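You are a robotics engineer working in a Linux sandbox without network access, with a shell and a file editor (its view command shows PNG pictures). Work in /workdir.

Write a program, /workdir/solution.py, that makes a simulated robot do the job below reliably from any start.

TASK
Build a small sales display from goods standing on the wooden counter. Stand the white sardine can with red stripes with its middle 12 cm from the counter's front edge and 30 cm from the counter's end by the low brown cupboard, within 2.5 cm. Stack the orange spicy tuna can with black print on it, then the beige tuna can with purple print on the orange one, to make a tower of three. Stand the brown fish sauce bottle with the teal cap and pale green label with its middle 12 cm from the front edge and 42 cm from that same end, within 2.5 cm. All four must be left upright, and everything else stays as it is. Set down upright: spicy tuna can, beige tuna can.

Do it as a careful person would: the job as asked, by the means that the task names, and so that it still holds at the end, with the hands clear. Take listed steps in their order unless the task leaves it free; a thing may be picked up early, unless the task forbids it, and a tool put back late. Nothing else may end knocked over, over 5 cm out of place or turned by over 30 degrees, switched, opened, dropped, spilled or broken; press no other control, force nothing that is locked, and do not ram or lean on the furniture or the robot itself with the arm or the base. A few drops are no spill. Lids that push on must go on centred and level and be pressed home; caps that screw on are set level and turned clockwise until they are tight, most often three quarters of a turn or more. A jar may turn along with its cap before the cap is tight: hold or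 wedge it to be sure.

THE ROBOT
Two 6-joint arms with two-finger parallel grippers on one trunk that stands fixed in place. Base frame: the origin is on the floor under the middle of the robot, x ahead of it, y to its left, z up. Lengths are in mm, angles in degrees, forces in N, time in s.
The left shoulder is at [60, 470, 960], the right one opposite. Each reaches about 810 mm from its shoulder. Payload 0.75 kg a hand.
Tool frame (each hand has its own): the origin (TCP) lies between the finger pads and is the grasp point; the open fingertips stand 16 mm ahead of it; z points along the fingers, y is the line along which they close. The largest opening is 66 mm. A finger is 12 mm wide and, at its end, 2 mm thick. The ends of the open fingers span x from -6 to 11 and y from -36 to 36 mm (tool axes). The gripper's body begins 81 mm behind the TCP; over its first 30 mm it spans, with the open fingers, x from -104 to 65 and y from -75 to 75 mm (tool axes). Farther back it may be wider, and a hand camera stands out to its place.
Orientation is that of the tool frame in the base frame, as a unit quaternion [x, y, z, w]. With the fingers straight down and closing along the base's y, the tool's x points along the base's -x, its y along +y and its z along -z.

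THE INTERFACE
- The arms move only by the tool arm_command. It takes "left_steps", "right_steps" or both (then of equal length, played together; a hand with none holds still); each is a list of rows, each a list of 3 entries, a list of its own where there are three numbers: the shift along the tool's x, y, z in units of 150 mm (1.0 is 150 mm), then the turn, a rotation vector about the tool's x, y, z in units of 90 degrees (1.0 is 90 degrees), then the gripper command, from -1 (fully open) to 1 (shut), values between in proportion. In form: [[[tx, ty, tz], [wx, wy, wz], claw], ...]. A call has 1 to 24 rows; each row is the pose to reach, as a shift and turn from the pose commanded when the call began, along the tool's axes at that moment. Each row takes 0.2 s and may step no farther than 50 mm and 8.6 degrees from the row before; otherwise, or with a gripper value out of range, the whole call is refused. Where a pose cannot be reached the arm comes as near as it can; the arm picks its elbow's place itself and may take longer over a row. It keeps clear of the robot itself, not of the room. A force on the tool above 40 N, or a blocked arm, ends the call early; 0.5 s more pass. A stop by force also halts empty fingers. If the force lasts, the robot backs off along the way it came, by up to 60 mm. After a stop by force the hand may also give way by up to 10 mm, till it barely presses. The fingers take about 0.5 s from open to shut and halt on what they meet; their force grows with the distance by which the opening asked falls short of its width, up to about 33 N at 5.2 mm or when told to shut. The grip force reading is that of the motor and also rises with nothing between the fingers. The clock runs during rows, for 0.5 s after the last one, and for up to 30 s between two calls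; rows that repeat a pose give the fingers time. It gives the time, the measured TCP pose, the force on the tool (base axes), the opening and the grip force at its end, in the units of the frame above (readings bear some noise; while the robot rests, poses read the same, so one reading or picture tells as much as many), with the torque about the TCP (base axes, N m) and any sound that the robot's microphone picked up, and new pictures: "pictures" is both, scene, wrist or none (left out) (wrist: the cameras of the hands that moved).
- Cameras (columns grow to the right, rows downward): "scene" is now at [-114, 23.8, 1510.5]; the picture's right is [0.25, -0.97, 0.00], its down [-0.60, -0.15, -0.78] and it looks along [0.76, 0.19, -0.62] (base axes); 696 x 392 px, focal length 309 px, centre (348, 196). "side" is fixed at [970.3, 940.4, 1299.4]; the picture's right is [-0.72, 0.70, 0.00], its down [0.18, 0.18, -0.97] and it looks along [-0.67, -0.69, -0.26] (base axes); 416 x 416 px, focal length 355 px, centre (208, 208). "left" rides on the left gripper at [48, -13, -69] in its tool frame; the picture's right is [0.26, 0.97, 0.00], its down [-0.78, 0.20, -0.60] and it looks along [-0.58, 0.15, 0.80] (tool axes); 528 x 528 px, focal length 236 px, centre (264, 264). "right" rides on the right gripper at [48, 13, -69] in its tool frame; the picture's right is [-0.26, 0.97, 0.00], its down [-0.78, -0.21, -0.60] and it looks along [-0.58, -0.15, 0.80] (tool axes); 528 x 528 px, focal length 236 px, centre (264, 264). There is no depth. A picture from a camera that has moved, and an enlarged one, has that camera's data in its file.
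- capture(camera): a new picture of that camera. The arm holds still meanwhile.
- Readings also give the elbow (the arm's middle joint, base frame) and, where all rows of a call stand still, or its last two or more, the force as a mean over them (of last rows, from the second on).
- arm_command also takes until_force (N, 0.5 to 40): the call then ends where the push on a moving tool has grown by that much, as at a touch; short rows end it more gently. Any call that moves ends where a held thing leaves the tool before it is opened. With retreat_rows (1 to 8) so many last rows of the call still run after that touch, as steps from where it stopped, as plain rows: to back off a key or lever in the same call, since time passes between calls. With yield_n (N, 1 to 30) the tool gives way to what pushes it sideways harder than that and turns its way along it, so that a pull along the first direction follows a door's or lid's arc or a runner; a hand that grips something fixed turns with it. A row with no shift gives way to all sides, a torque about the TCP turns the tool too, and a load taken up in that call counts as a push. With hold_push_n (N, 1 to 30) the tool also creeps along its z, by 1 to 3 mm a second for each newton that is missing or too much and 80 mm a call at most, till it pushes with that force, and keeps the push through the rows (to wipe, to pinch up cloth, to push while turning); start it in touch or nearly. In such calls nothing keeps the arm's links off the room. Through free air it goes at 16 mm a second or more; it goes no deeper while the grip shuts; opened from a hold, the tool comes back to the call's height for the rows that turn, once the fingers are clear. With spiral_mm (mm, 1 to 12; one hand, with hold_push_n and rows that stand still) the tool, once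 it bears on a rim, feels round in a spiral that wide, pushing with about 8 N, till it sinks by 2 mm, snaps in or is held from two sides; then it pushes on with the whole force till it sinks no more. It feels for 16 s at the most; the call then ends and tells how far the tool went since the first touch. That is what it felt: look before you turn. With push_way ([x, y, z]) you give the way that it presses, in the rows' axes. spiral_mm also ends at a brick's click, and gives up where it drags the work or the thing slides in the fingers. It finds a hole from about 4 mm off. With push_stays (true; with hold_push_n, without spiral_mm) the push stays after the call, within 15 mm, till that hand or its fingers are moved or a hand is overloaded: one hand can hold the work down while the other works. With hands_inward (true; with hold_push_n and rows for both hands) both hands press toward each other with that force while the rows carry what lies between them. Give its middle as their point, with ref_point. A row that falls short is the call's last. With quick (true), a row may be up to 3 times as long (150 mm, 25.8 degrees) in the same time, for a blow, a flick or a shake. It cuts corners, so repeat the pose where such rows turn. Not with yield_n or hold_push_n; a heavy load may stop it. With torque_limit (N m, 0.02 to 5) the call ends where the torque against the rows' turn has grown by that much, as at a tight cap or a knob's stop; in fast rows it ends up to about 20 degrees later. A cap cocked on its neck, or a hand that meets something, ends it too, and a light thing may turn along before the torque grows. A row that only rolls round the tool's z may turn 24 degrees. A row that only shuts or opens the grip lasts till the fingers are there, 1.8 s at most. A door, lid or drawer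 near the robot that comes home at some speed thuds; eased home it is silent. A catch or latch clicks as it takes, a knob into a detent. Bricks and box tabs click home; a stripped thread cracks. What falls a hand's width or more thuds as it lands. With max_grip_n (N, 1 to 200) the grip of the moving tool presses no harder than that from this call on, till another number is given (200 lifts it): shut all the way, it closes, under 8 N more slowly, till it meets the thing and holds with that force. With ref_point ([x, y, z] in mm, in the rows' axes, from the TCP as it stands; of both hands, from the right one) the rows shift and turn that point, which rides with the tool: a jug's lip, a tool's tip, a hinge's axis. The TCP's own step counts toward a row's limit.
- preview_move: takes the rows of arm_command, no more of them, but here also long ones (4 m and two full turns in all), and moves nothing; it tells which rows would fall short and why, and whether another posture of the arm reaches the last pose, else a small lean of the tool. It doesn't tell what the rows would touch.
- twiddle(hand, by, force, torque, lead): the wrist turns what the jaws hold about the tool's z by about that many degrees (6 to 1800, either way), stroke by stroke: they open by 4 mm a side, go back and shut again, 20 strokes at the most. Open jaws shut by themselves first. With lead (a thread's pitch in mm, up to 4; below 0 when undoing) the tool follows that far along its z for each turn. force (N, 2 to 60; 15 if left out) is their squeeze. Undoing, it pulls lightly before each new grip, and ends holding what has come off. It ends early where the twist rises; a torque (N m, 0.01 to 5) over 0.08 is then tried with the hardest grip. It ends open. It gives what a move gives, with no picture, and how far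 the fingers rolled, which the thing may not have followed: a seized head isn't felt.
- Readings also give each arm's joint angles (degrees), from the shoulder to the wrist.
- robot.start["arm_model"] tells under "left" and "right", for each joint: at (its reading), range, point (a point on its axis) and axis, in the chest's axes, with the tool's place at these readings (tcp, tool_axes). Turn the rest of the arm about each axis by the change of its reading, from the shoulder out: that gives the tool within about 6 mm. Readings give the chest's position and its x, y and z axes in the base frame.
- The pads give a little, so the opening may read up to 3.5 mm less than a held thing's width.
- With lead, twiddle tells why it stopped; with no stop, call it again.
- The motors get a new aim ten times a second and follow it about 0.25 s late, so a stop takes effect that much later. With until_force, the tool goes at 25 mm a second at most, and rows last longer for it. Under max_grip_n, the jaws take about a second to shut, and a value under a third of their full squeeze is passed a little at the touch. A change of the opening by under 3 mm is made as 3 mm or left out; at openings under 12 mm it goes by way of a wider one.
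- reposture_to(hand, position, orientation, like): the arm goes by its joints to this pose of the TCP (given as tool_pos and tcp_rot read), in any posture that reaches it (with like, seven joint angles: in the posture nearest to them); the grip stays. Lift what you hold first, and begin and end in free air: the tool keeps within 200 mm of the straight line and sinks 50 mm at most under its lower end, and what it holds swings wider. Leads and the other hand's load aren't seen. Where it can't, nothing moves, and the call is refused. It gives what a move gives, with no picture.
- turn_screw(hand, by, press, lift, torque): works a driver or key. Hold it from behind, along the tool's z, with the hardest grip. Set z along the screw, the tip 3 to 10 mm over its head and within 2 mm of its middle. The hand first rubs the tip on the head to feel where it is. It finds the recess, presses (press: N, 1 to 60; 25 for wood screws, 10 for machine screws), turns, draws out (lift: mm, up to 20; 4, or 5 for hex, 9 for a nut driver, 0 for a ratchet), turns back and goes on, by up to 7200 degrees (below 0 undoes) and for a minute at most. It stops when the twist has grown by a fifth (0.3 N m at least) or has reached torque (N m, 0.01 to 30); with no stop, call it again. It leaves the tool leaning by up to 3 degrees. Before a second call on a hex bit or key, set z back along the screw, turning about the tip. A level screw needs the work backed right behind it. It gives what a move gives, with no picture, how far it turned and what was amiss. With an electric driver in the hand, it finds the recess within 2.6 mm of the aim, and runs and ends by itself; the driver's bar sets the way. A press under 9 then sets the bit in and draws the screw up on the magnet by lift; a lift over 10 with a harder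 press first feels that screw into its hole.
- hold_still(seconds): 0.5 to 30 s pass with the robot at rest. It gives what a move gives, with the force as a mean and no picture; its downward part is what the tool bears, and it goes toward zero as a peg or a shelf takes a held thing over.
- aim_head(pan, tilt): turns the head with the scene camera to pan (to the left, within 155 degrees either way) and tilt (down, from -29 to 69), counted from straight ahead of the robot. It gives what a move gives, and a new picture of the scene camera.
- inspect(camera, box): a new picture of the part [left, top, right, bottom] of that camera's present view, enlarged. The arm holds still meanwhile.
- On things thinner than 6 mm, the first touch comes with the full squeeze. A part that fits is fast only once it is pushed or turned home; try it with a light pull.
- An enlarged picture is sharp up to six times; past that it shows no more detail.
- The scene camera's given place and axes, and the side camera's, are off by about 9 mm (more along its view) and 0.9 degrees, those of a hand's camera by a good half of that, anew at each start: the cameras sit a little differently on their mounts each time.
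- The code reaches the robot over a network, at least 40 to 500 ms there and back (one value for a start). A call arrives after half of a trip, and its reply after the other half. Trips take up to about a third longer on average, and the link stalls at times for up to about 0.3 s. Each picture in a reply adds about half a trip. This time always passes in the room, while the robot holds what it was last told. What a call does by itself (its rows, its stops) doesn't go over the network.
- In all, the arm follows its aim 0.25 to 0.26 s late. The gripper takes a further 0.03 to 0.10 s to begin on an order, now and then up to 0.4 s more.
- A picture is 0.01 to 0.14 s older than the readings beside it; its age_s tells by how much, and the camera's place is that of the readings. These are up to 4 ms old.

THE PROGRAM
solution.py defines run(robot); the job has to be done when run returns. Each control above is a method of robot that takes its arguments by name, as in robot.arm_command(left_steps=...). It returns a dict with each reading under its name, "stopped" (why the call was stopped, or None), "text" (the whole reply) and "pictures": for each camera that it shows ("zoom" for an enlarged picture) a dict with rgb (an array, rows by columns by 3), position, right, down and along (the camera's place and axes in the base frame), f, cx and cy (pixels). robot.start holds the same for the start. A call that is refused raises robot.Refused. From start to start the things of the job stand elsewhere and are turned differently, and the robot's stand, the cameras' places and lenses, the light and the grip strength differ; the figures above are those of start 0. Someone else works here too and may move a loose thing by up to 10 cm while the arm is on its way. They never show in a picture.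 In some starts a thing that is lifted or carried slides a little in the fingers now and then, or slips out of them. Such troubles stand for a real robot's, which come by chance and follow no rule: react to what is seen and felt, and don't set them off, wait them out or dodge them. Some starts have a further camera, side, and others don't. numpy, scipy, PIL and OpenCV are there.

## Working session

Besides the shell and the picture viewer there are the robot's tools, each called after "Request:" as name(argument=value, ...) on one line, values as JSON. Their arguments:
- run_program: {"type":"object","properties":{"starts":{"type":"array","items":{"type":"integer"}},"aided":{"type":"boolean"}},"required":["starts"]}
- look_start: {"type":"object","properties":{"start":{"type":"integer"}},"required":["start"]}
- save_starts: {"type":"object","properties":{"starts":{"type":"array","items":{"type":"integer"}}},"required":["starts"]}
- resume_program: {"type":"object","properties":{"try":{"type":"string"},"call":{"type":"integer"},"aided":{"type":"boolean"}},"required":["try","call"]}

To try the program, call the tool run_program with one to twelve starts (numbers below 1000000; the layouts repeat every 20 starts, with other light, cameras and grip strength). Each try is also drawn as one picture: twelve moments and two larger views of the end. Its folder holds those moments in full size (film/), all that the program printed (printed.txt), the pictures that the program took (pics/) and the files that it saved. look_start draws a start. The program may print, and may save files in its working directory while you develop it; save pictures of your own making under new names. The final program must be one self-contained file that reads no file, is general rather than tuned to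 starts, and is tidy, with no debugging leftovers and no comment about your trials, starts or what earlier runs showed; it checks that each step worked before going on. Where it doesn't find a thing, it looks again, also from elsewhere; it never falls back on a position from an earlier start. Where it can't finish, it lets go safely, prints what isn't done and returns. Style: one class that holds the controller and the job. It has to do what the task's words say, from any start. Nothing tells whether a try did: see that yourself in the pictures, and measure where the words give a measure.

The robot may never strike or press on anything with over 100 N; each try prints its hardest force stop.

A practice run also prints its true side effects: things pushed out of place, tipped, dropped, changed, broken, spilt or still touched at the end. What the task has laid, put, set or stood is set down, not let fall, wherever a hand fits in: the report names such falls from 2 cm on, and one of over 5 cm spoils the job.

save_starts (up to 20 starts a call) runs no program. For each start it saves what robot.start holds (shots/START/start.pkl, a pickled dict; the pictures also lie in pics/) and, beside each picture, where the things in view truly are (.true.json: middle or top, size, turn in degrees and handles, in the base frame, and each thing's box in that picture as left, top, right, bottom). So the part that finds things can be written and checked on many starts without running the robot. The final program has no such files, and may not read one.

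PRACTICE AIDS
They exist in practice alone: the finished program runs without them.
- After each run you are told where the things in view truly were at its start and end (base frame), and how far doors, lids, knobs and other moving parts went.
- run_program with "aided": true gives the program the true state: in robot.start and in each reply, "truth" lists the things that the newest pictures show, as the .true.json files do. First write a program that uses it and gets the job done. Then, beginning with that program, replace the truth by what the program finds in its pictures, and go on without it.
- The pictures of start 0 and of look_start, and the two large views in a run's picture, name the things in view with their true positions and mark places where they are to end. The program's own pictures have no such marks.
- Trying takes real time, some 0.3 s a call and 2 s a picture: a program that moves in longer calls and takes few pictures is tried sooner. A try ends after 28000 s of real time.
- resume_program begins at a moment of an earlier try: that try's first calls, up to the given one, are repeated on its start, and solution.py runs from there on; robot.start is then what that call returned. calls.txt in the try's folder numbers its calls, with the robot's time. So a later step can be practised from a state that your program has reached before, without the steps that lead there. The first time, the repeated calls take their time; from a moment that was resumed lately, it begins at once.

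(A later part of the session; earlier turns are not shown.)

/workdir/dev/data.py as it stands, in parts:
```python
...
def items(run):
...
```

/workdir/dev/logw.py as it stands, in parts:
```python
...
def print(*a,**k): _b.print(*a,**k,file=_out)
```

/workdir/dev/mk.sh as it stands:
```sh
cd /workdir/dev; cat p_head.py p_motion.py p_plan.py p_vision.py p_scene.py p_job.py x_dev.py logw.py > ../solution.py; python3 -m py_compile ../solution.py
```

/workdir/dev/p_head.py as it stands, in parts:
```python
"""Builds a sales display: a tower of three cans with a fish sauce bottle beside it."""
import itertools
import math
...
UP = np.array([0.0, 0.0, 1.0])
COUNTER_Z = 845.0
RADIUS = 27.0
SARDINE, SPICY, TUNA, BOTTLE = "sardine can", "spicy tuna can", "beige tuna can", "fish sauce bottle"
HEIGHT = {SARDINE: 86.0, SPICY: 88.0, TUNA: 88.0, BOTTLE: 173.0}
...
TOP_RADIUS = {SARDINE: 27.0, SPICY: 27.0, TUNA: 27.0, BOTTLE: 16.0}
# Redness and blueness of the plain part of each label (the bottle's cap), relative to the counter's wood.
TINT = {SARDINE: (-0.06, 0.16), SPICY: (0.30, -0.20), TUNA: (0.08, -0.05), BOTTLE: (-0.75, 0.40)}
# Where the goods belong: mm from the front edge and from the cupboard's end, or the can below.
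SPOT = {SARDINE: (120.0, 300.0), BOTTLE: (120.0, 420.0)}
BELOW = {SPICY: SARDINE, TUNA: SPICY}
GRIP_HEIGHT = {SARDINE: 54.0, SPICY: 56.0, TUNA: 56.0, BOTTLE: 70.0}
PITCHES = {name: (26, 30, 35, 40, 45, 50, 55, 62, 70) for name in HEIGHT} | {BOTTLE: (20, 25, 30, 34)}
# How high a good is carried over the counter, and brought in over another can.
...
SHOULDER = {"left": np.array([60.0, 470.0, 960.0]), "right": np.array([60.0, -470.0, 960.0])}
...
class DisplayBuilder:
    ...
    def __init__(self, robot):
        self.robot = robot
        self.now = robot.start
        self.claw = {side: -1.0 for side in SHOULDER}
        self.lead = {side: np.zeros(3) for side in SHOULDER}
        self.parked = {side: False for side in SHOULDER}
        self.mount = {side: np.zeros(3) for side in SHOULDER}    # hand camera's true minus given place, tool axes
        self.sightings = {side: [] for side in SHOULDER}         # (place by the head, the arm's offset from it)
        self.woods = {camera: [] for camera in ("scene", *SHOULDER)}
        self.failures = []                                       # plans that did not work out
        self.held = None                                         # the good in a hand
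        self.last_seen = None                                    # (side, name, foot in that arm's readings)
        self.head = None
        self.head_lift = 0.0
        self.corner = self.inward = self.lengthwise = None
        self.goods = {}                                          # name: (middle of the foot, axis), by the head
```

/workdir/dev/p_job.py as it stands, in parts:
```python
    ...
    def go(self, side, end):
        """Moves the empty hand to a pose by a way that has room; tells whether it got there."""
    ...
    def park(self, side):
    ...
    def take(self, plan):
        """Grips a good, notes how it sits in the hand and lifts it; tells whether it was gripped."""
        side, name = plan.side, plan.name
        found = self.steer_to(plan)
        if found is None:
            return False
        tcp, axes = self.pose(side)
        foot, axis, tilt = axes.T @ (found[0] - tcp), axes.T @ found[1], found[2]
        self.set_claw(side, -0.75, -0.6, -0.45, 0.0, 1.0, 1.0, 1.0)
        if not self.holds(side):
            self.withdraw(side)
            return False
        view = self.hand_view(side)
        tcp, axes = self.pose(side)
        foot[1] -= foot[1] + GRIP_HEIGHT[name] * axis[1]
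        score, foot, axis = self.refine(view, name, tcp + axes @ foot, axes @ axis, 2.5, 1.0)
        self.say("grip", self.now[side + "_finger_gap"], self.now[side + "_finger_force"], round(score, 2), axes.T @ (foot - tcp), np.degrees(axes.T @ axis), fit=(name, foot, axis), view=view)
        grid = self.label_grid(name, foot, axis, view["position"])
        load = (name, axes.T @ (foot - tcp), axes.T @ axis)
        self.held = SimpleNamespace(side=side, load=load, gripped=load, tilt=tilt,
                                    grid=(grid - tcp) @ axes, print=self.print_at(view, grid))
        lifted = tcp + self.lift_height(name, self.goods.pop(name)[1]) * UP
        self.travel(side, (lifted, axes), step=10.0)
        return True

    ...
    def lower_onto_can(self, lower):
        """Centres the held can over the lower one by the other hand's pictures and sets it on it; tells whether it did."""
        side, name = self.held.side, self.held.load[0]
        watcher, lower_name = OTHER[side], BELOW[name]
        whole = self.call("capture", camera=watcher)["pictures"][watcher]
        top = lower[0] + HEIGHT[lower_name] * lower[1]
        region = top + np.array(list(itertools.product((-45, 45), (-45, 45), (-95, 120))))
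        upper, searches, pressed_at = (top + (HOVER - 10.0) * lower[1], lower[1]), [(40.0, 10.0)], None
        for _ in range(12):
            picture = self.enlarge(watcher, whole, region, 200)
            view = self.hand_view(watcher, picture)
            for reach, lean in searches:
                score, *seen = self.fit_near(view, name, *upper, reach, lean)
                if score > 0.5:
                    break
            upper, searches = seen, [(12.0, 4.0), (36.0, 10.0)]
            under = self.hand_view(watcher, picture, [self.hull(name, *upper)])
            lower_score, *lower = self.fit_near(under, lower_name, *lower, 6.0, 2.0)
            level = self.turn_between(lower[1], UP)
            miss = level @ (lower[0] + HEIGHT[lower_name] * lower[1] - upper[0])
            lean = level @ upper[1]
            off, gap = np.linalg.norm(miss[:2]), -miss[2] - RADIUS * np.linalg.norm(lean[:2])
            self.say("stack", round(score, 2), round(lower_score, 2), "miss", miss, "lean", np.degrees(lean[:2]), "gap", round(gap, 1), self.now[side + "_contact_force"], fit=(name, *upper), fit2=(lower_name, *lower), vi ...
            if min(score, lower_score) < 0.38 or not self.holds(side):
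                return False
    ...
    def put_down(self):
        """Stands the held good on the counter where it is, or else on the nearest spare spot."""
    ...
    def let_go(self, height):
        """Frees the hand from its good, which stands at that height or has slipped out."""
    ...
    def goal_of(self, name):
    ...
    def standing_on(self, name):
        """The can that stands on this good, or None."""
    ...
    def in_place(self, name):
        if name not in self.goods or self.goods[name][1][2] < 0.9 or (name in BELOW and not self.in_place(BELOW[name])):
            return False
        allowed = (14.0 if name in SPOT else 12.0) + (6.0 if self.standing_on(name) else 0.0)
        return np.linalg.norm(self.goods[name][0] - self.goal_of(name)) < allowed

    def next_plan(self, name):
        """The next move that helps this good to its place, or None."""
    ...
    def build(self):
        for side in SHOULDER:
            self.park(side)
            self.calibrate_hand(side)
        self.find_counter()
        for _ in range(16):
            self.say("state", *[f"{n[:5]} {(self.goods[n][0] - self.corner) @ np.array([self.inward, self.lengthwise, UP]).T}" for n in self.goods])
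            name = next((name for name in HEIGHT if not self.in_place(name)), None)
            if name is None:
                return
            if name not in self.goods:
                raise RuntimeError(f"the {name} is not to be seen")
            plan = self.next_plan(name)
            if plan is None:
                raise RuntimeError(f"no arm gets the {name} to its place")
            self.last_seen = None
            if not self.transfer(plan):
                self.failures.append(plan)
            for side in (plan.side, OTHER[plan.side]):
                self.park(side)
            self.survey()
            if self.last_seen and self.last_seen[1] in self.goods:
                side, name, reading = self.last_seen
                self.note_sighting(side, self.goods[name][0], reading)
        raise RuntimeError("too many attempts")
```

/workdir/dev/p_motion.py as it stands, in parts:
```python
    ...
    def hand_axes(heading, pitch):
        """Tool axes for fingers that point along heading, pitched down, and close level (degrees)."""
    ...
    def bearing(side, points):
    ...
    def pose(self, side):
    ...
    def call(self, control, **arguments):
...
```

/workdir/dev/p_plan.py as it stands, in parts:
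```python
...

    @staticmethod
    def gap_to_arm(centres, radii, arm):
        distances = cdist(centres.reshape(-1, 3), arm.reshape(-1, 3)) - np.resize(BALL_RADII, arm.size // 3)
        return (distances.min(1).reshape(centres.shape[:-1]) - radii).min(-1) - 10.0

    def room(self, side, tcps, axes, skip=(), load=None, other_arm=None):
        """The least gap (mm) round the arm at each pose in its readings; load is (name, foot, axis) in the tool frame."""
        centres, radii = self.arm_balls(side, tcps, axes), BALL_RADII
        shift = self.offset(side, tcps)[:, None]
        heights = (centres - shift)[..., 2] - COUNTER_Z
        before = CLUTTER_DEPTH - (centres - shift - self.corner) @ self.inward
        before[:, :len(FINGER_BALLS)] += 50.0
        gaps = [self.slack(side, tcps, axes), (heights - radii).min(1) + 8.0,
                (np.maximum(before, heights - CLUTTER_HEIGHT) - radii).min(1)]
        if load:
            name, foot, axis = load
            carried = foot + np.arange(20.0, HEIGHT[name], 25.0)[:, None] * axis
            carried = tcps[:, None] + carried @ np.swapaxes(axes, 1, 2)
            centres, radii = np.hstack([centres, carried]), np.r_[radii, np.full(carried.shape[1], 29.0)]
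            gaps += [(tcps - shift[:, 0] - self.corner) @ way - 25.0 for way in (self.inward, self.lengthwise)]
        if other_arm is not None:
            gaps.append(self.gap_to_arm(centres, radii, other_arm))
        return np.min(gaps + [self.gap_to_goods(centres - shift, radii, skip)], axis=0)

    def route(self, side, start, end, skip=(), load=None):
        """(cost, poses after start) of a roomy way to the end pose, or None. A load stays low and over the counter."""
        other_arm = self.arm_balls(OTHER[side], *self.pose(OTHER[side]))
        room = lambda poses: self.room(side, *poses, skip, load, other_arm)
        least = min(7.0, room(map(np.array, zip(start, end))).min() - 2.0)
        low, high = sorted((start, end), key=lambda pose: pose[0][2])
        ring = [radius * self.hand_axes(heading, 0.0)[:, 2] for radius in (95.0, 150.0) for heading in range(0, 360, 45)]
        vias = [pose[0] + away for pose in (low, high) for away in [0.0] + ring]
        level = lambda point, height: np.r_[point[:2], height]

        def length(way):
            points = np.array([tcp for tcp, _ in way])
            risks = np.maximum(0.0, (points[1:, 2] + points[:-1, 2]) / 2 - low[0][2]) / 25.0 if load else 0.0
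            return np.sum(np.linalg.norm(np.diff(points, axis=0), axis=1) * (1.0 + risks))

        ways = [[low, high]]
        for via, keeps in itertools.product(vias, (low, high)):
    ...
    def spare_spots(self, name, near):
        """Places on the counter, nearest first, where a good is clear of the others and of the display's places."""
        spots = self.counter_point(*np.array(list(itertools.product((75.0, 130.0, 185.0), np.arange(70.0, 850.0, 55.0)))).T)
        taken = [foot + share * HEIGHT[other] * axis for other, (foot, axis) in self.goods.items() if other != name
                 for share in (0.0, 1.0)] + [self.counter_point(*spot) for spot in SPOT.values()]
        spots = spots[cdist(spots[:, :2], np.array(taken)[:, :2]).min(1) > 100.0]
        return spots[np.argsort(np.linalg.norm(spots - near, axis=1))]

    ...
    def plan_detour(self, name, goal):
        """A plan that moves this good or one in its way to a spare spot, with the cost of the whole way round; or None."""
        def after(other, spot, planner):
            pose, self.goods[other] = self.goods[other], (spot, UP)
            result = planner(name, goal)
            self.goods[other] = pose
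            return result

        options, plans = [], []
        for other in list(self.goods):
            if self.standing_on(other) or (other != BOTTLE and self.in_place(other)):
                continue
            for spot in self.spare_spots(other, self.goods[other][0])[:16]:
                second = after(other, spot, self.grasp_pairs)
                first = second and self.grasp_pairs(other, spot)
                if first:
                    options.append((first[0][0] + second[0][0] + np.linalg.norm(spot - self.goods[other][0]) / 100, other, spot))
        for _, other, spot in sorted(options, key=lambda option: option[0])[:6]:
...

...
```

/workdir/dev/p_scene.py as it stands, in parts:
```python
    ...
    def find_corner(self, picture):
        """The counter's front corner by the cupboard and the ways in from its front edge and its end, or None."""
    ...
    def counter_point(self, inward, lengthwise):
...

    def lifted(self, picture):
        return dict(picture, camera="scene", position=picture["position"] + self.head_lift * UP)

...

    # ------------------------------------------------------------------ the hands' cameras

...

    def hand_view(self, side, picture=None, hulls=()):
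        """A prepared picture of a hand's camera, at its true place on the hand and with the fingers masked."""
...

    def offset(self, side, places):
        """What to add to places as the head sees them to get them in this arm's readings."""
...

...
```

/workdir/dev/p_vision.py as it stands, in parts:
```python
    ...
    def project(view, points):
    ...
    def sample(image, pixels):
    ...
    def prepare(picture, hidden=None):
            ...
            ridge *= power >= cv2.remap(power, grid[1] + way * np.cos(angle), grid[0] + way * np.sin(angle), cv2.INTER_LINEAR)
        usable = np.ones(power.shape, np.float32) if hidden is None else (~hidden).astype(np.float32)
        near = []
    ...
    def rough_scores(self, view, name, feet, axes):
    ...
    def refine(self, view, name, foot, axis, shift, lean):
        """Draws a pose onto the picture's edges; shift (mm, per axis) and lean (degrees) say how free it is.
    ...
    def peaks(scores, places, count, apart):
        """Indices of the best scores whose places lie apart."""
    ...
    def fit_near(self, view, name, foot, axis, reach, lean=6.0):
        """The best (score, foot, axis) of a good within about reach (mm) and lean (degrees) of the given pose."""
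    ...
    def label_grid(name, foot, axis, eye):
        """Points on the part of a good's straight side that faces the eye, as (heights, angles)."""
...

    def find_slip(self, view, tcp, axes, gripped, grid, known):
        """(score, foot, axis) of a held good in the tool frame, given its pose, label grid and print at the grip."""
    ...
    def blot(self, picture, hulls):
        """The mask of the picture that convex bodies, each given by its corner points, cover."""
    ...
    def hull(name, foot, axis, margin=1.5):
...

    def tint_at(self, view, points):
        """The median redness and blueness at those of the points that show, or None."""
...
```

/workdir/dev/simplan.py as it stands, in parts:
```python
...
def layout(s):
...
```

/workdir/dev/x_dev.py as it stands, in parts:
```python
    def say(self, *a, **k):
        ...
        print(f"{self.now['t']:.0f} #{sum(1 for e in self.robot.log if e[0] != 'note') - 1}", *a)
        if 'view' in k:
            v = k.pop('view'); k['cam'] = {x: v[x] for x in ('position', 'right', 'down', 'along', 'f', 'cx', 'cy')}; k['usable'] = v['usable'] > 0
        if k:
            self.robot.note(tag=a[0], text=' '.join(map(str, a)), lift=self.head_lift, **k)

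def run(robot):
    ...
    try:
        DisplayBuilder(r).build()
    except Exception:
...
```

View /tmp/c.png

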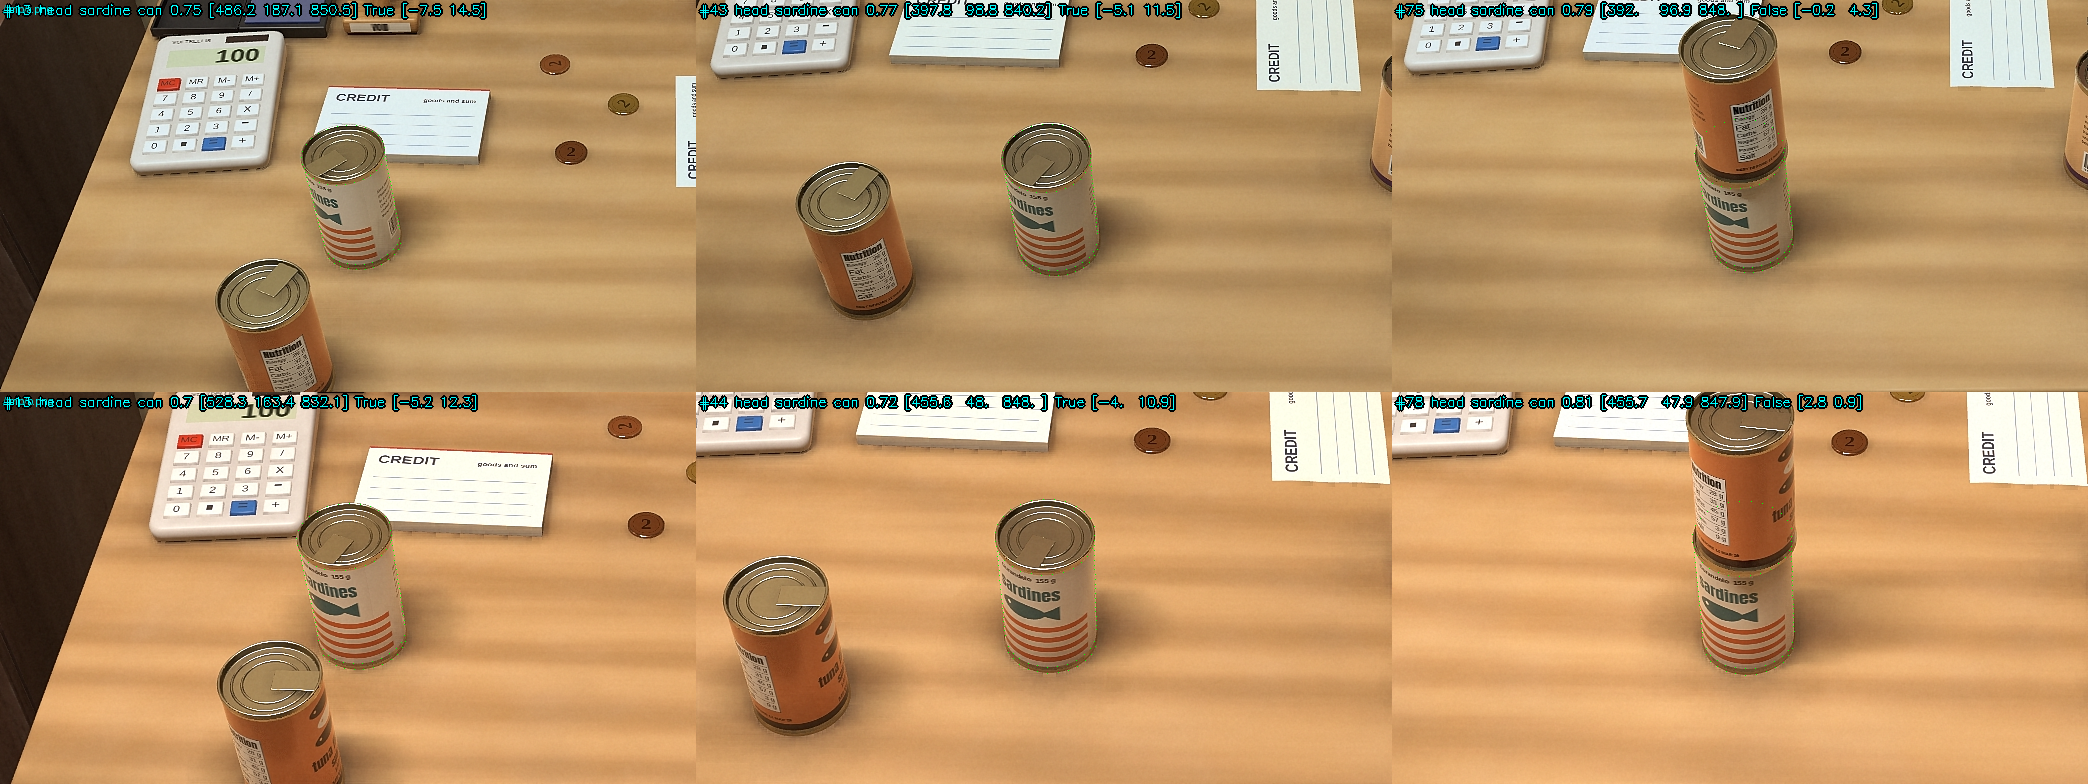

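```bash
cd /workdir/runs; ls 009_start7 009_start7/pics | head -30; for s in 0 1 2 4 5 7 9 10 12 14; do echo -n "$s: "; grep state 009_start$s/out.txt | tail -1 | cut -c1-200; done; cat ../dev/lib.py | head -60; cat ../dev/simplan.py
```

```text
009_start7:
calls.txt
film
film.png
log.pkl
out.txt
pics
printed.txt
solution.py

009_start7/pics:
000_left.json
000_left.png
000_right.json
000_right.png
000_scene.json
000_scene.png
000_side.json
000_side.png
005_left.json
005_left.png
010_right.json
010_right.png
011_scene.json
011_scene.png
012_zoom.json
012_zoom.png
013_zoom.json
013_zoom.png
014_zoom.json
0: 228 #156 state beige [110.  301.2 174. ] spicy [112.5 304.3  86. ] sardi [116.1 304.9   0. ] fish  [119. 415.   0.]
1: 310 #172 state beige [123.1 297.9 174. ] spicy [124.3 298.4  86. ] fish  [123.4 424.8   0. ] sardi [125.  301.1   0. ]
2: 136 #80 state spicy [116.5 303.4  86. ] fish  [ 73.2 563.2   0. ] beige [181.9 540.2   0. ]
4: 272 #166 state beige [119.8 304.7 174. ] spicy [120.5 303.   86. ] fish  [120.1 418.8   0. ] sardi [121.9 302.3   0. ]
5: 218 #137 state beige [125.7 293.9 174. ] spicy [129.7 295.6  86. ] fish  [115.1 416.5   0. ] sardi [121.3 298.7   0. ]
7: 257 #159 state beige [127.1 295.2 174. ] spicy [132.2 297.   86. ] fish  [132.4 423.8   0. ] sardi [130.9 296.7   0. ]
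9: 126 #83 state spicy [119.7 302.5  86. ] fish  [ 83.6 554.2   0. ] beige [180.5 534.    0. ]
10: 328 #220 state beige [121.7 298.7 174. ] spicy [123.8 302.1  86. ] sardi [122.5 304.2   0. ] fish  [112.5 418.4   0. ]
12: 251 #174 state beige [120.2 303.  174. ] spicy [119.5 302.3  86. ] fish  [125.3 422.2   0. ] sardi [120.2 301.7   0. ]
14: 153 #82 state spicy [123.4 301.   86. ] fish  [ 88.9 565.1   0. ] sardi [123.2 299.6   0. ] beige [173.4 620.8   0. ]
from data import *
import time
src=''.join(open('/workdir/dev/'+f).read() for f in ['p_head.py','p_motion.py','p_plan.py','p_vision.py']+[f for f in ['p_scene.py','p_job.py'] if glob.glob('/workdir/dev/'+f)])
exec(src)
B=DisplayBuilder.__new__(DisplayBuilder)
NM={'sardine can':SARDINE,'spicy tuna can':SPICY,'tuna can':TUNA,'fish sauce bottle':BOTTLE}
def draw(view,fits,sc=1,col=(0,255,0)):
    im=cv2.resize(view['rgb'],None,fx=sc,fy=sc,interpolation=cv2.INTER_CUBIC)
    for name,foot,axis in fits:
        p,n,s=B.outline(view,name,foot[None],axis)
        for q in p[0][s[0]]: cv2.circle(im,tuple(np.round((q+.5)*sc-.5).astype(int)),1 if sc>1 else 0,col,-1)
    return im
def text(im,t,y=14): cv2.putText(im,t,(3,y),0,0.45,(0,0,0),3); cv2.putText(im,t,(3,y),0,0.45,(0,255,255),1); return im
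from lib import *
import json,sys
class R: pass
def setpose(b,side,pose):
    b.now[side+'_tool_pos']=pose[0]; b.now[side+'_tcp_rot']=Rot.from_matrix(pose[1]).as_quat()
def layout(s):
    T={}
    for f in glob.glob(f'/workdir/shots/{s}/pics/*.true.json'):
        for t in json.load(open(f))['things']: T[t['name']]=t
    r=R(); r.start={}; b=DisplayBuilder(r); b.say=lambda *a,**k:None
    top=T['counter front']['top']; b.corner=np.array([top[0]-130,top[1]+670,845.]); b.inward=np.array([1.,0,0]); b.lengthwise=np.array([0,-1.,0])
    for k,n in NM.items():
        if k in T: b.goods[n]=(np.r_[T[k]['centre'][:2],845.],UP)
    for side in SHOULDER: setpose(b,side,b.park_pose(side))
    return b
def describe(b,p):
    name,goal=p.name,p.goal; foot,axis=b.goods[name]; side=p.side
    pitch=math.degrees(math.asin((p.axes.T@axis)[2]*-1)); tcp=foot+GRIP_HEIGHT[name]*axis
    out=f'{name[:5]} {side[0]} c{p.cost:.0f} p{pitch:.0f} s{b.heading_of(p.axes)-b.bearing(side,tcp):.0f}/{p.heading-b.bearing(side,goal):.0f}'
    ok=True
    if p.lookout:
        w=OTHER[side]; r=b.route(w,b.park_pose(w),p.lookout); ok&=r is not None; setpose(b,w,p.lookout)
    gaps=[b.room(side,b.standoff(tcp,p.axes,k)[None],p.axes[None],(name,))[0] for k in (150,120,95,30,0)]
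    back=next(k for k,g in zip((150,120,95),gaps) if g>8)
    r=b.route(side,b.park_pose(side),(b.standoff(tcp,p.axes,back),p.axes)); ok&=r is not None
    out+=f' b{back} g{min(gaps[2:]):.0f}'
    put=b.hand_axes(p.heading,pitch); end=(goal+(GRIP_HEIGHT[name]+(HOVER if p.lookout else CARRY))*UP,put)
    r=b.route(side,(tcp+b.lift_height(name,axis)*UP,p.axes),end,(name,),(name,-GRIP_HEIGHT[name]*p.axes.T@axis,p.axes.T@axis))
    if r: out+=' z'+','.join(f'{q[0][2]-845-GRIP_HEIGHT[name]:.0f}' for q in r[1])
    ok&=r is not None
    b.goods[name]=(goal,UP)
    r=b.route(side,(goal+GRIP_HEIGHT[name]*UP-95*put[:,2],put),b.park_pose(side)); ok&=r is not None
    if p.lookout:
        r=b.route(w,p.lookout,b.park_pose(w)); ok&=r is not None; setpose(b,w,b.park_pose(w))
    return out+('' if ok else ' NOROUTE')
if __name__=='__main__':
  for s in range(20):
    b=layout(s); t=time.time(); line=[]
    if len(b.goods)<4: print(s,'missing',list(b.goods)); continue
    for _ in range(8):
        name=next((n for n in HEIGHT if not b.in_place(n)),None)
        if not name: break
        p=b.next_plan(name)
        if p: line.append(describe(b,p)+('' if np.allclose(p.goal,b.goal_of(p.name)) else ' ASIDE %s'%((p.goal-b.corner)[:2].round())))
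        else: line.append(name[:5]+' NONE'); b.goods[name]=(b.goal_of(name),UP)
    print(s,' | '.join(line),f'{time.time()-t:.1f}s')
```

```bash
cd /workdir/dev; mkdir -p old2; cp p_*.py old2/; python3 - <<'EOF'
import re
def sub(f,a,b,c=1):
    s=open(f).read(); assert s.count(a)>=1,(f,a); open(f,'w').write(s.replace(a,b) if c==0 else s.replace(a,b,c))
def cut(f,a,b,new):
    s=open(f).read(); i=s.index(a); j=s.index(b,i) if b else len(s); open(f,'w').write(s[:i]+new+s[j:])
# head
sub('p_head.py','BOTTLE: (-0.75, 0.40)','BOTTLE: (-0.64, 0.33)')
sub('p_head.py','''        self.head = None
        self.head_lift = 0.0
''','''        self.head = None                                         # the head's whole picture
''')
# vision
cut('p_vision.py','    @staticmethod\n    def on_counter','    @staticmethod\n    def sample','')
sub('p_vision.py','''    @staticmethod
    def prepare(picture, hidden=None):
        """A picture with its colour gradients, and a map per direction of how near an edge is."""
''','''    def prepare(self, picture, hulls=()):
        """A picture with its colour gradients and a map per direction of how near an edge is; hulls are masked."""
''')
sub('p_vision.py','usable = np.ones(power.shape, np.float32) if hidden is None else (~hidden).astype(np.float32)','usable = (~self.blot(picture, [*picture["fingers"], *hulls])).astype(np.float32)')
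cut('p_vision.py','    @staticmethod\n    def label_grid','    def find_slip','''    @staticmethod
    def facing(view, foot, axis, heights, radius=RADIUS):
        """Points on the side of a good that faces the camera, laid out as (heights, angles)."""
        front = view["position"] - foot
        front -= (front @ axis) * axis
        front /= np.linalg.norm(front)
        angles = np.linspace(-0.9, 0.9, 17)[:, None]
        return foot + heights[:, None, None] * axis + radius * (np.cos(angles) * front + np.sin(angles) * np.cross(axis, front))

''')
cut('p_vision.py','    def tint_at',None,'''    def tints_at(self, view, points):
        """The tints at those of the points that show."""
        pixels = self.project(view, points.reshape(1, -1, 3))
        return self.tint(self.sample(view["rgb"], pixels)[0][self.sample(view["usable"], pixels)[0] > 0.99])

    def has_colour(self, view, name, foot, axis):
        """Whether the plain part of a good at this pose has that good's colour, rather than that of another one not yet found."""
        heights = HEIGHT[name] - (np.linspace(3, 12, 5) if name == BOTTLE else np.linspace(8, 17, 5))
        label = self.tints_at(view, self.facing(view, foot, axis, heights, TOP_RADIUS[name]))
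        angles = np.linspace(0, 2 * np.pi, 40)
        ring = np.column_stack([np.cos(angles), np.sin(angles), 0 * angles])
        wood = self.tints_at(view, np.r_[foot[:2], COUNTER_Z] + np.array([45.0, 60.0, 75.0])[:, None, None] * ring)
        woods = self.woods[view["camera"]]
        if len(wood) > 8 and foot[2] < COUNTER_Z + 45.0 and axis[2] > 0.7:
            woods.append(np.median(wood, axis=0))
        if len(label) < 8 or not woods:
            return False
        tint = (np.median(label, axis=0) - np.median(woods, axis=0))[:2]
        self.debug_tint = tint
        misses = {other: np.linalg.norm(tint - TINT[other]) for other in TINT if other == name or other not in self.goods}
        return misses[name] <= min(0.32, *misses.values())

    def right_way_round(self, view, name, foot, axis):
        """The pose of a lying can with its foot at the darker end of the label, where the print is."""
        if name == BOTTLE or axis[2] > 0.7:
            return foot, axis
        ends = [(foot, axis), (foot + HEIGHT[name] * axis, -axis)]
        bands = [self.tints_at(view, self.facing(view, *end, np.linspace(6.0, 14.0, 9))) for end in ends]
        return ends[int(np.argmin([band[:, 2].mean() if len(band) else math.inf for band in bands]))]

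''')
# scene
cut('p_scene.py','    def lifted(self','    # ------------------------------------------------------------------ the hands','''    @staticmethod
    def corrected(picture, camera, shift, fingers=()):
        """A camera's whole picture with its place shifted to where it truly is, and the hulls of the fingers in it."""
        return dict(picture, camera=camera, shift=shift, fingers=fingers, position=picture["position"] + shift)

    def enlarge(self, whole, points, most=5.0):
        """A new picture of the part of a camera's whole picture round the points, at most that many times as large."""
        pixels = self.project(whole, points)
        size = np.array(whole["rgb"].shape[1::-1], float)
        half = np.clip((pixels.max(0) - pixels.min(0)) / 2 + 4, size / most / 2, size / 2)
        middle = np.clip((pixels.max(0) + pixels.min(0)) / 2, half, size - half)
        zoom = self.call("inspect", camera=whole["camera"], box=np.r_[middle - half, middle + half].tolist())["pictures"]["zoom"]
        return self.corrected(zoom, whole["camera"], whole["shift"], whole["fingers"])

    def overview(self):
        floor = self.counter_point(np.array([-30.0, -30.0, 340.0, 340.0]), np.array([-40.0, 820.0, -40.0, 820.0]))
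        return self.enlarge(self.head, np.vstack([floor, floor[2:] + 170.0 * UP]))

    def find_counter(self):
        """Turns the head to the counter, measures its corner, and sets the head's height by the goods' known sizes."""
        for pan, tilt in ((0.0, 47.0), (15.0, 52.0), (-10.0, 42.0)):
            whole = self.call("aim_head", pan=pan, tilt=tilt)["pictures"]["scene"]
            edges = self.find_corner(whole)
            if edges:
                break
        else:
            raise RuntimeError("the counter's corner is not to be seen")
        self.head = self.corrected(whole, "scene", np.zeros(3))
        self.corner, self.inward, self.lengthwise = edges
        picture = self.overview()
        self.corner, self.inward, self.lengthwise = self.find_corner(picture) or edges
        fits = filter(None, (self.search(self.head, picture, name) for name in SEARCH_ORDER))
        sinks = [COUNTER_Z - foot[2] for foot, _ in fits]
        self.say("sinks", np.array(sinks))
        if len(sinks) > 1:
            eye, lift = whole["position"], np.clip(np.median(sinks), -30.0, 30.0)
            spread = lambda point: np.r_[eye[:2] + (point - eye)[:2] * (1 + lift / (eye[2] - COUNTER_Z)), point[2]]
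            self.head = self.corrected(whole, "scene", lift * UP)
            self.corner = spread(self.corner)
            self.goods = {name: (spread(foot), axis) for name, (foot, axis) in self.goods.items()}

    # ------------------------------------------------------------------ finding the goods

    @staticmethod
    def at_rest(view, foot, axis):
        """A seen pose, slid along the line of sight till it lies on the counter or stands on it or on cans."""
        middle = foot + 44.0 * axis
        if axis[2] > 0.7:
            height, axis = 44.0 + 87.0 * np.clip(round((foot[2] - COUNTER_Z) / 87.0), 0, 2), UP
        else:
            height, axis = RADIUS, np.r_[axis[:2] / np.linalg.norm(axis[:2]), 0.0]
        sight = middle - view["position"]
        return middle + sight * (COUNTER_Z + height - middle[2]) / sight[2] - 44.0 * axis, axis

    def confirm(self, whole, name, foot, axis, reach, least):
        """Looks closely for a good near this pose and notes where it is; returns the (foot, axis) seen, or None."""
        distance = lambda point: np.linalg.norm(point - whole["position"])
        nearer = [self.hull(other, *pose) for other, pose in self.goods.items() if distance(pose[0]) < distance(foot)]
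        view = self.prepare(self.enlarge(whole, self.hull(name, foot, axis, margin=reach)), nearer)
        score, foot, axis = self.fit_near(view, name, foot, axis, reach, lean=2.0 if axis[2] > 0.7 else 6.0)
        foot, axis = self.right_way_round(view, name, foot, axis)
        coloured = self.has_colour(view, name, foot, axis)
        self.say("head", name, round(score, 2), foot, axis, coloured, getattr(self, "debug_tint", 0) * 100, fit=(name, foot, axis), view=view)
        if score < least or not coloured:
            return None
        self.goods[name] = self.at_rest(view, foot, axis)
        return foot, axis

    def resting_poses(self, name, lying):
        """Feet and axes of a good all over the counter's working part: lying, or standing there and on the cans."""
        step = 7.0 if lying else 4.0
        places = self.counter_point(*np.array(list(itertools.product(np.arange(10.0, 390.0, step), np.arange(10.0, 850.0, step)))).T)
        for foot, axis in self.goods.values():
            places = places[np.linalg.norm((places - foot - 44.0 * axis)[:, :2], axis=1) > 46.0]
        if lying:
            axes = np.array([self.hand_axes(heading, 0.0)[:, 2] for heading in range(0, 360 if name == BOTTLE else 180, 10)])
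            axes = np.repeat(axes, len(places), axis=0)
            return np.resize(places, axes.shape) + RADIUS * UP - 44.0 * axes, axes
        shifts = np.array(list(itertools.product(np.arange(-24.0, 25.0, step), np.arange(-24.0, 25.0, step), [0.0])))
        tops = [foot + HEIGHT[other] * UP + shifts for other, (foot, axis) in self.goods.items() if other != BOTTLE and axis[2] > 0.7]
        feet = np.vstack([places, *tops])
        return feet, np.broadcast_to(UP, feet.shape)

    def search(self, whole, picture, name, lying=False):
        """Searches a picture for a good and notes where it is; returns the (foot, axis) seen, or None."""
        view = self.prepare(picture, [self.hull(other, *pose) for other, pose in self.goods.items()])
        feet, axes = self.resting_poses(name, lying)
        starts = self.peaks(self.rough_scores(view, name, feet, axes), feet + 44.0 * axes, 12, 15.0)
        fits = sorted((self.refine(view, name, feet[i], axes[i], 8.0, 2.0) for i in starts), key=lambda fit: -fit[0])
        poses = [self.right_way_round(view, name, foot, axis) for score, foot, axis in fits if score > 0.25]
        poses = [pose for pose in poses if self.has_colour(view, name, *pose)]
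        return next(filter(None, (self.confirm(whole, name, *pose, 14.0, 0.48) for pose in poses[:3])), None)

    def search_missing(self, whole, picture):
        for lying, name in itertools.product((False, True), SEARCH_ORDER):
            if name not in self.goods:
                self.search(whole, picture, name, lying)

    def survey(self):
        """Checks each good where it should be, and searches for those that aren't there: by the head, then by the hands."""
        for name in sorted(self.goods, key=lambda name: np.linalg.norm(self.goods[name][0] - self.head["position"])):
            self.confirm(self.head, name, *self.goods.pop(name), 26.0, 0.42)
        if len(self.goods) < len(HEIGHT):
            self.search_missing(self.head, self.overview())
        for side, lengthwise in (("left", 190.0), ("right", 620.0), ("left", 400.0), ("right", 420.0)):
            if len(self.goods) < len(HEIGHT):
                self.search_by_hand(side, self.counter_point(50.0, lengthwise) + 370.0 * UP)

    def search_by_hand(self, side, tcp):
        """Searches for the missing goods from above, with the known ones as landmarks for the camera's place."""
        if self.go(side, (tcp, self.hand_axes(self.bearing(side, tcp), 22.0))):
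            view = self.hand_view(side)
            fits = [(self.fit_near(view, name, foot + self.offset(side, foot), axis, 48.0), foot) for name, (foot, axis) in self.goods.items()]
            shifts = [foot - seen for (score, seen, _), foot in fits if score > 0.45] or [-self.offset(side, tcp)]
            shift = np.median(shifts, axis=0)
            self.say("by hand", side, [round(fit[0][0], 2) for fit in fits], np.array(shifts).round().tolist())
            whole = dict(view, shift=view["shift"] + shift, position=view["position"] + shift,
                         fingers=[finger + shift for finger in view["fingers"]])
            self.search_missing(whole, whole)
        self.park(side)

''')
cut('p_scene.py','    def hand_view','    def offset','''    def hand_view(self, side):
        """A new, prepared picture of a hand's camera, at its true place on the hand and with the fingers masked."""
        picture = self.call("capture", camera=side)["pictures"][side]
        tcp, axes = self.pose(side)
        inner = self.now[side + "_finger_gap"] / 2
        finger = np.array([[x, inner + y, z] for z, xs, ys in ((17, (-8, 9), (-0.5, 4)), (-50, (-21, 21), (-0.5, 38)))
                           for x in xs for y in ys])
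        fingers = [tcp + (finger * [1, way, 1]) @ axes.T for way in (-1, 1)]
        return self.prepare(self.corrected(picture, side, axes @ self.mount[side], fingers))

''')
sub('p_head.py','BELOW = {SPICY: SARDINE, TUNA: SPICY}\n','BELOW = {SPICY: SARDINE, TUNA: SPICY}\nSEARCH_ORDER = (BOTTLE, SPICY, SARDINE, TUNA)\n')
# job
sub('p_job.py','grid = self.label_grid(name, foot, axis, view["position"])','grid = self.facing(view, foot, axis, np.arange(2.0, min(HEIGHT[name], 92.0) - 1.0, 2.0))')
sub('p_job.py','whole = self.call("capture", camera=watcher)["pictures"][watcher]','whole = self.hand_view(watcher)')
sub('p_job.py','''            picture = self.enlarge(watcher, whole, region, 200)
            view = self.hand_view(watcher, picture)
''','''            view = self.prepare(self.enlarge(whole, region, 2.6))
''')
sub('p_job.py','under = self.hand_view(watcher, picture, [self.hull(name, *upper)])','under = self.prepare(view, [self.hull(name, *upper)])')
sub('p_job.py','''        allowed = (14.0 if name in SPOT else 12.0) + (6.0 if self.standing_on(name) else 0.0)
        return np.linalg.norm(self.goods[name][0] - self.goal_of(name)) < allowed''','''        return np.linalg.norm(self.goods[name][0] - self.goal_of(name)) < (18.0 if self.standing_on(name) else 14.0)''')
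sub('p_job.py','''        self.find_counter()
''','''        self.find_counter()
        if len(self.goods) < len(HEIGHT):
            self.survey()
''')
# plan
sub('p_plan.py','''for share in (0.0, 1.0)] + [self.counter_point(*spot) for spot in SPOT.values()]''','''for share in (0.0, 1.0)] + [self.counter_point(*SPOT[other]) for other in SPOT if other in (SARDINE, name)]''')
sub('p_plan.py','''where a good is clear of the others and of the display's places."""''','''where a good is clear of the others, of the tower's place and of its own."""''')
sub('p_plan.py','self.spare_spots(other, self.goods[other][0])[:16]:','self.spare_spots(other, self.goods[other][0])[:40 if other == name else 16]:')
sub('x_dev.py',', lift=self.head_lift',', lift=0.0')
sub('x_dev.py',"        if 'view' in k:","        if a[0] == 'state': k['state'] = _pk.dumps({x: v for x, v in self.__dict__.items() if x in ('goods', 'sightings', 'corner', 'inward', 'lengthwise', 'mount', 'failures')})\n        if 'view' in k:")
EOF
cat > simplan2.py <<'EOF'
# random perturbations of the layouts and arm offsets
from simplan import *
import multiprocessing as mp
def one(seed):
    rng=np.random.default_rng(seed); s=seed%20; b=layout(s); t=time.time(); line=[]
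    if len(b.goods)<4: return f'{seed} missing'
    for side in SHOULDER: b.sightings[side]=[(UP,np.clip(rng.normal(0,11,3),-24,24))]
    if seed>=40:
        n=list(HEIGHT)[rng.integers(4)]
        for _ in range(50):
            a=rng.uniform(0,6.28); p=b.goods[n][0]+rng.uniform(50,100)*np.array([np.cos(a),np.sin(a),0])
            inw=(p-b.corner)@b.inward
            if 32<inw<255 and all(np.linalg.norm(p-b.goods[o][0])>66 for o in b.goods if o!=n): b.goods[n]=(p,UP); break
    st=' '.join(f'{n[:3]}{((b.goods[n][0]-b.corner)[:2]*[1,-1]).round()}' for n in HEIGHT)
    for _ in range(10):
        name=next((n for n in HEIGHT if not b.in_place(n)),None)
        if not name: break
        p=b.next_plan(name)
        if p:
            aside=not np.allclose(p.goal,b.goal_of(p.name))
            line.append(f'{p.name[:3]} {p.side[0]} c{p.cost:.0f}'+(' ASIDE%s'%(((p.goal-b.corner)[:2]*[1,-1]).round()) if aside else '')); b.goods[p.name]=(p.goal,UP)
        else: line.append(name[:5]+' NONE '+st+f' x0={b.corner[0]}'); b.goods[name]=(b.goal_of(name),UP)
    else: line.append('LOOP')
    return f'{seed} '+' | '.join(line)+f' {time.time()-t:.0f}s'
if __name__=='__main__':
    seeds=range(int(sys.argv[1]),int(sys.argv[2])) if len(sys.argv)==3 else map(int,sys.argv[1].split(','))
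    with mp.Pool(mp.cpu_count()) as P:
        for r in P.imap(one,seeds): print(r,flush=True)
EOF
nproc; sh mk.sh; export OMP_NUM_THREADS=1 OPENBLAS_NUM_THREADS=1; time timeout 570 python3 simplan2.py 20 100 > /tmp/sp.txt; grep -c . /tmp/sp.txt; grep -E 'NONE|LOOP' /tmp/sp.txt; grep -E '^(34|54|74|94|27) ' /tmp/sp.txt
```

```text
2
80
27 sar l c12 | spi l c7 | bei r c31 | fis r c4 2s
34 sar l c13 | spi l c7 | bei r c54 ASIDE[ 75. 400.] | bei l c19 | fis r c4 17s
54 spi l c19 ASIDE[130. 400.] | sar l c1 | spi r c17 | bei r c53 ASIDE[ 75. 400.] | bei l c19 | fis r c4 33s
74 spi l c14 ASIDE[130. 400.] | sar l c1 | spi r c15 | bei r c37 | fis r c4 22s
94 sar l c12 | spi l c8 | bei r c48 ASIDE[ 75. 400.] | bei l c18 | fis r c4 21s
real	4m41.673s
user	9m16.434s
sys	0m0.302s
```

```bash
cd /workdir/dev; cat >> p_job.py <<'EOF'

    def run(self):
        try:
            self.build()
        except Exception as trouble:
            self.say(__import__("traceback").format_exc())
            print("Stopped:", trouble)
            with contextlib.suppress(Exception):
                if self.held:
                    self.put_down()
                    self.let_go(COUNTER_Z)
                for side in SHOULDER:
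                    self.park(side)
        for name in HEIGHT:
            print(f"The {name} is in its place." if self.in_place(name) else f"Not done: the {name} is not in its place.")
EOF
sed -i 's/^import itertools/import contextlib\nimport itertools/' p_head.py; sed -i 's/DisplayBuilder(r).build()/DisplayBuilder(r).run()/' x_dev.py; sh mk.sh
cat > summ.py <<'EOF'
import sys,glob,re
for d in sorted(glob.glob('/workdir/runs/'+sys.argv[1]+'_*'),key=lambda d:int(d.split('start')[-1])):
    L=open(d+'/out.txt').read().split('\n'); ev=[]; g0=None
    for l in L:
        w=l.split()
        if len(w)<3: continue
        if w[2]=='transfer': ev.append(f'|{w[1]} {w[3][:3]}-{"l" if " left " in l else "r"}'); g0=None
        elif w[2]=='done' and w[3]!='True': ev.append(f'{w[1]} FAIL({w[4]})')
        elif w[2]=='look':
            j=[float(x) for x in re.search(r'jump \[(.*?)\]',l).group(1).split()]; sc=float(re.search(r' (\d\.\d+) miss',l).group(1))
            if sum(x*x for x in j)**.5>34 or sc<0.48: ev.append(f'look({sc},j{sum(x*x for x in j)**.5:.0f})')
        elif w[2]=='load':
            g=float(w[5]); g0=g0 or g
            if abs(g-g0)>6: ev.append(f'slide{g-g0:.0f}'); g0=g
            if float(w[3])<0.7: ev.append(f'load{w[3]}')
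        elif w[2]=='stopped' or (w[2]=='go' and w[-1]!='None') or w[2]=='by': ev.append(' '.join(w[1:8]))
        elif w[2]=='watch' and float(re.search(r' (\d\.\d+) \[',l).group(1))<0.48: ev.append('watch'+re.search(r' (\d\.\d+) \[',l).group(1))
        elif w[2]=='stack' and min(float(w[3]),float(w[4]))<0.46: ev.append(f'stack({w[3]},{w[4]})')
        elif w[0] in('Stopped:','Not'): ev.append(l[:60])
    print(d.split('start')[-1],' '.join(ev))
EOF
```

```text
(no output)
```

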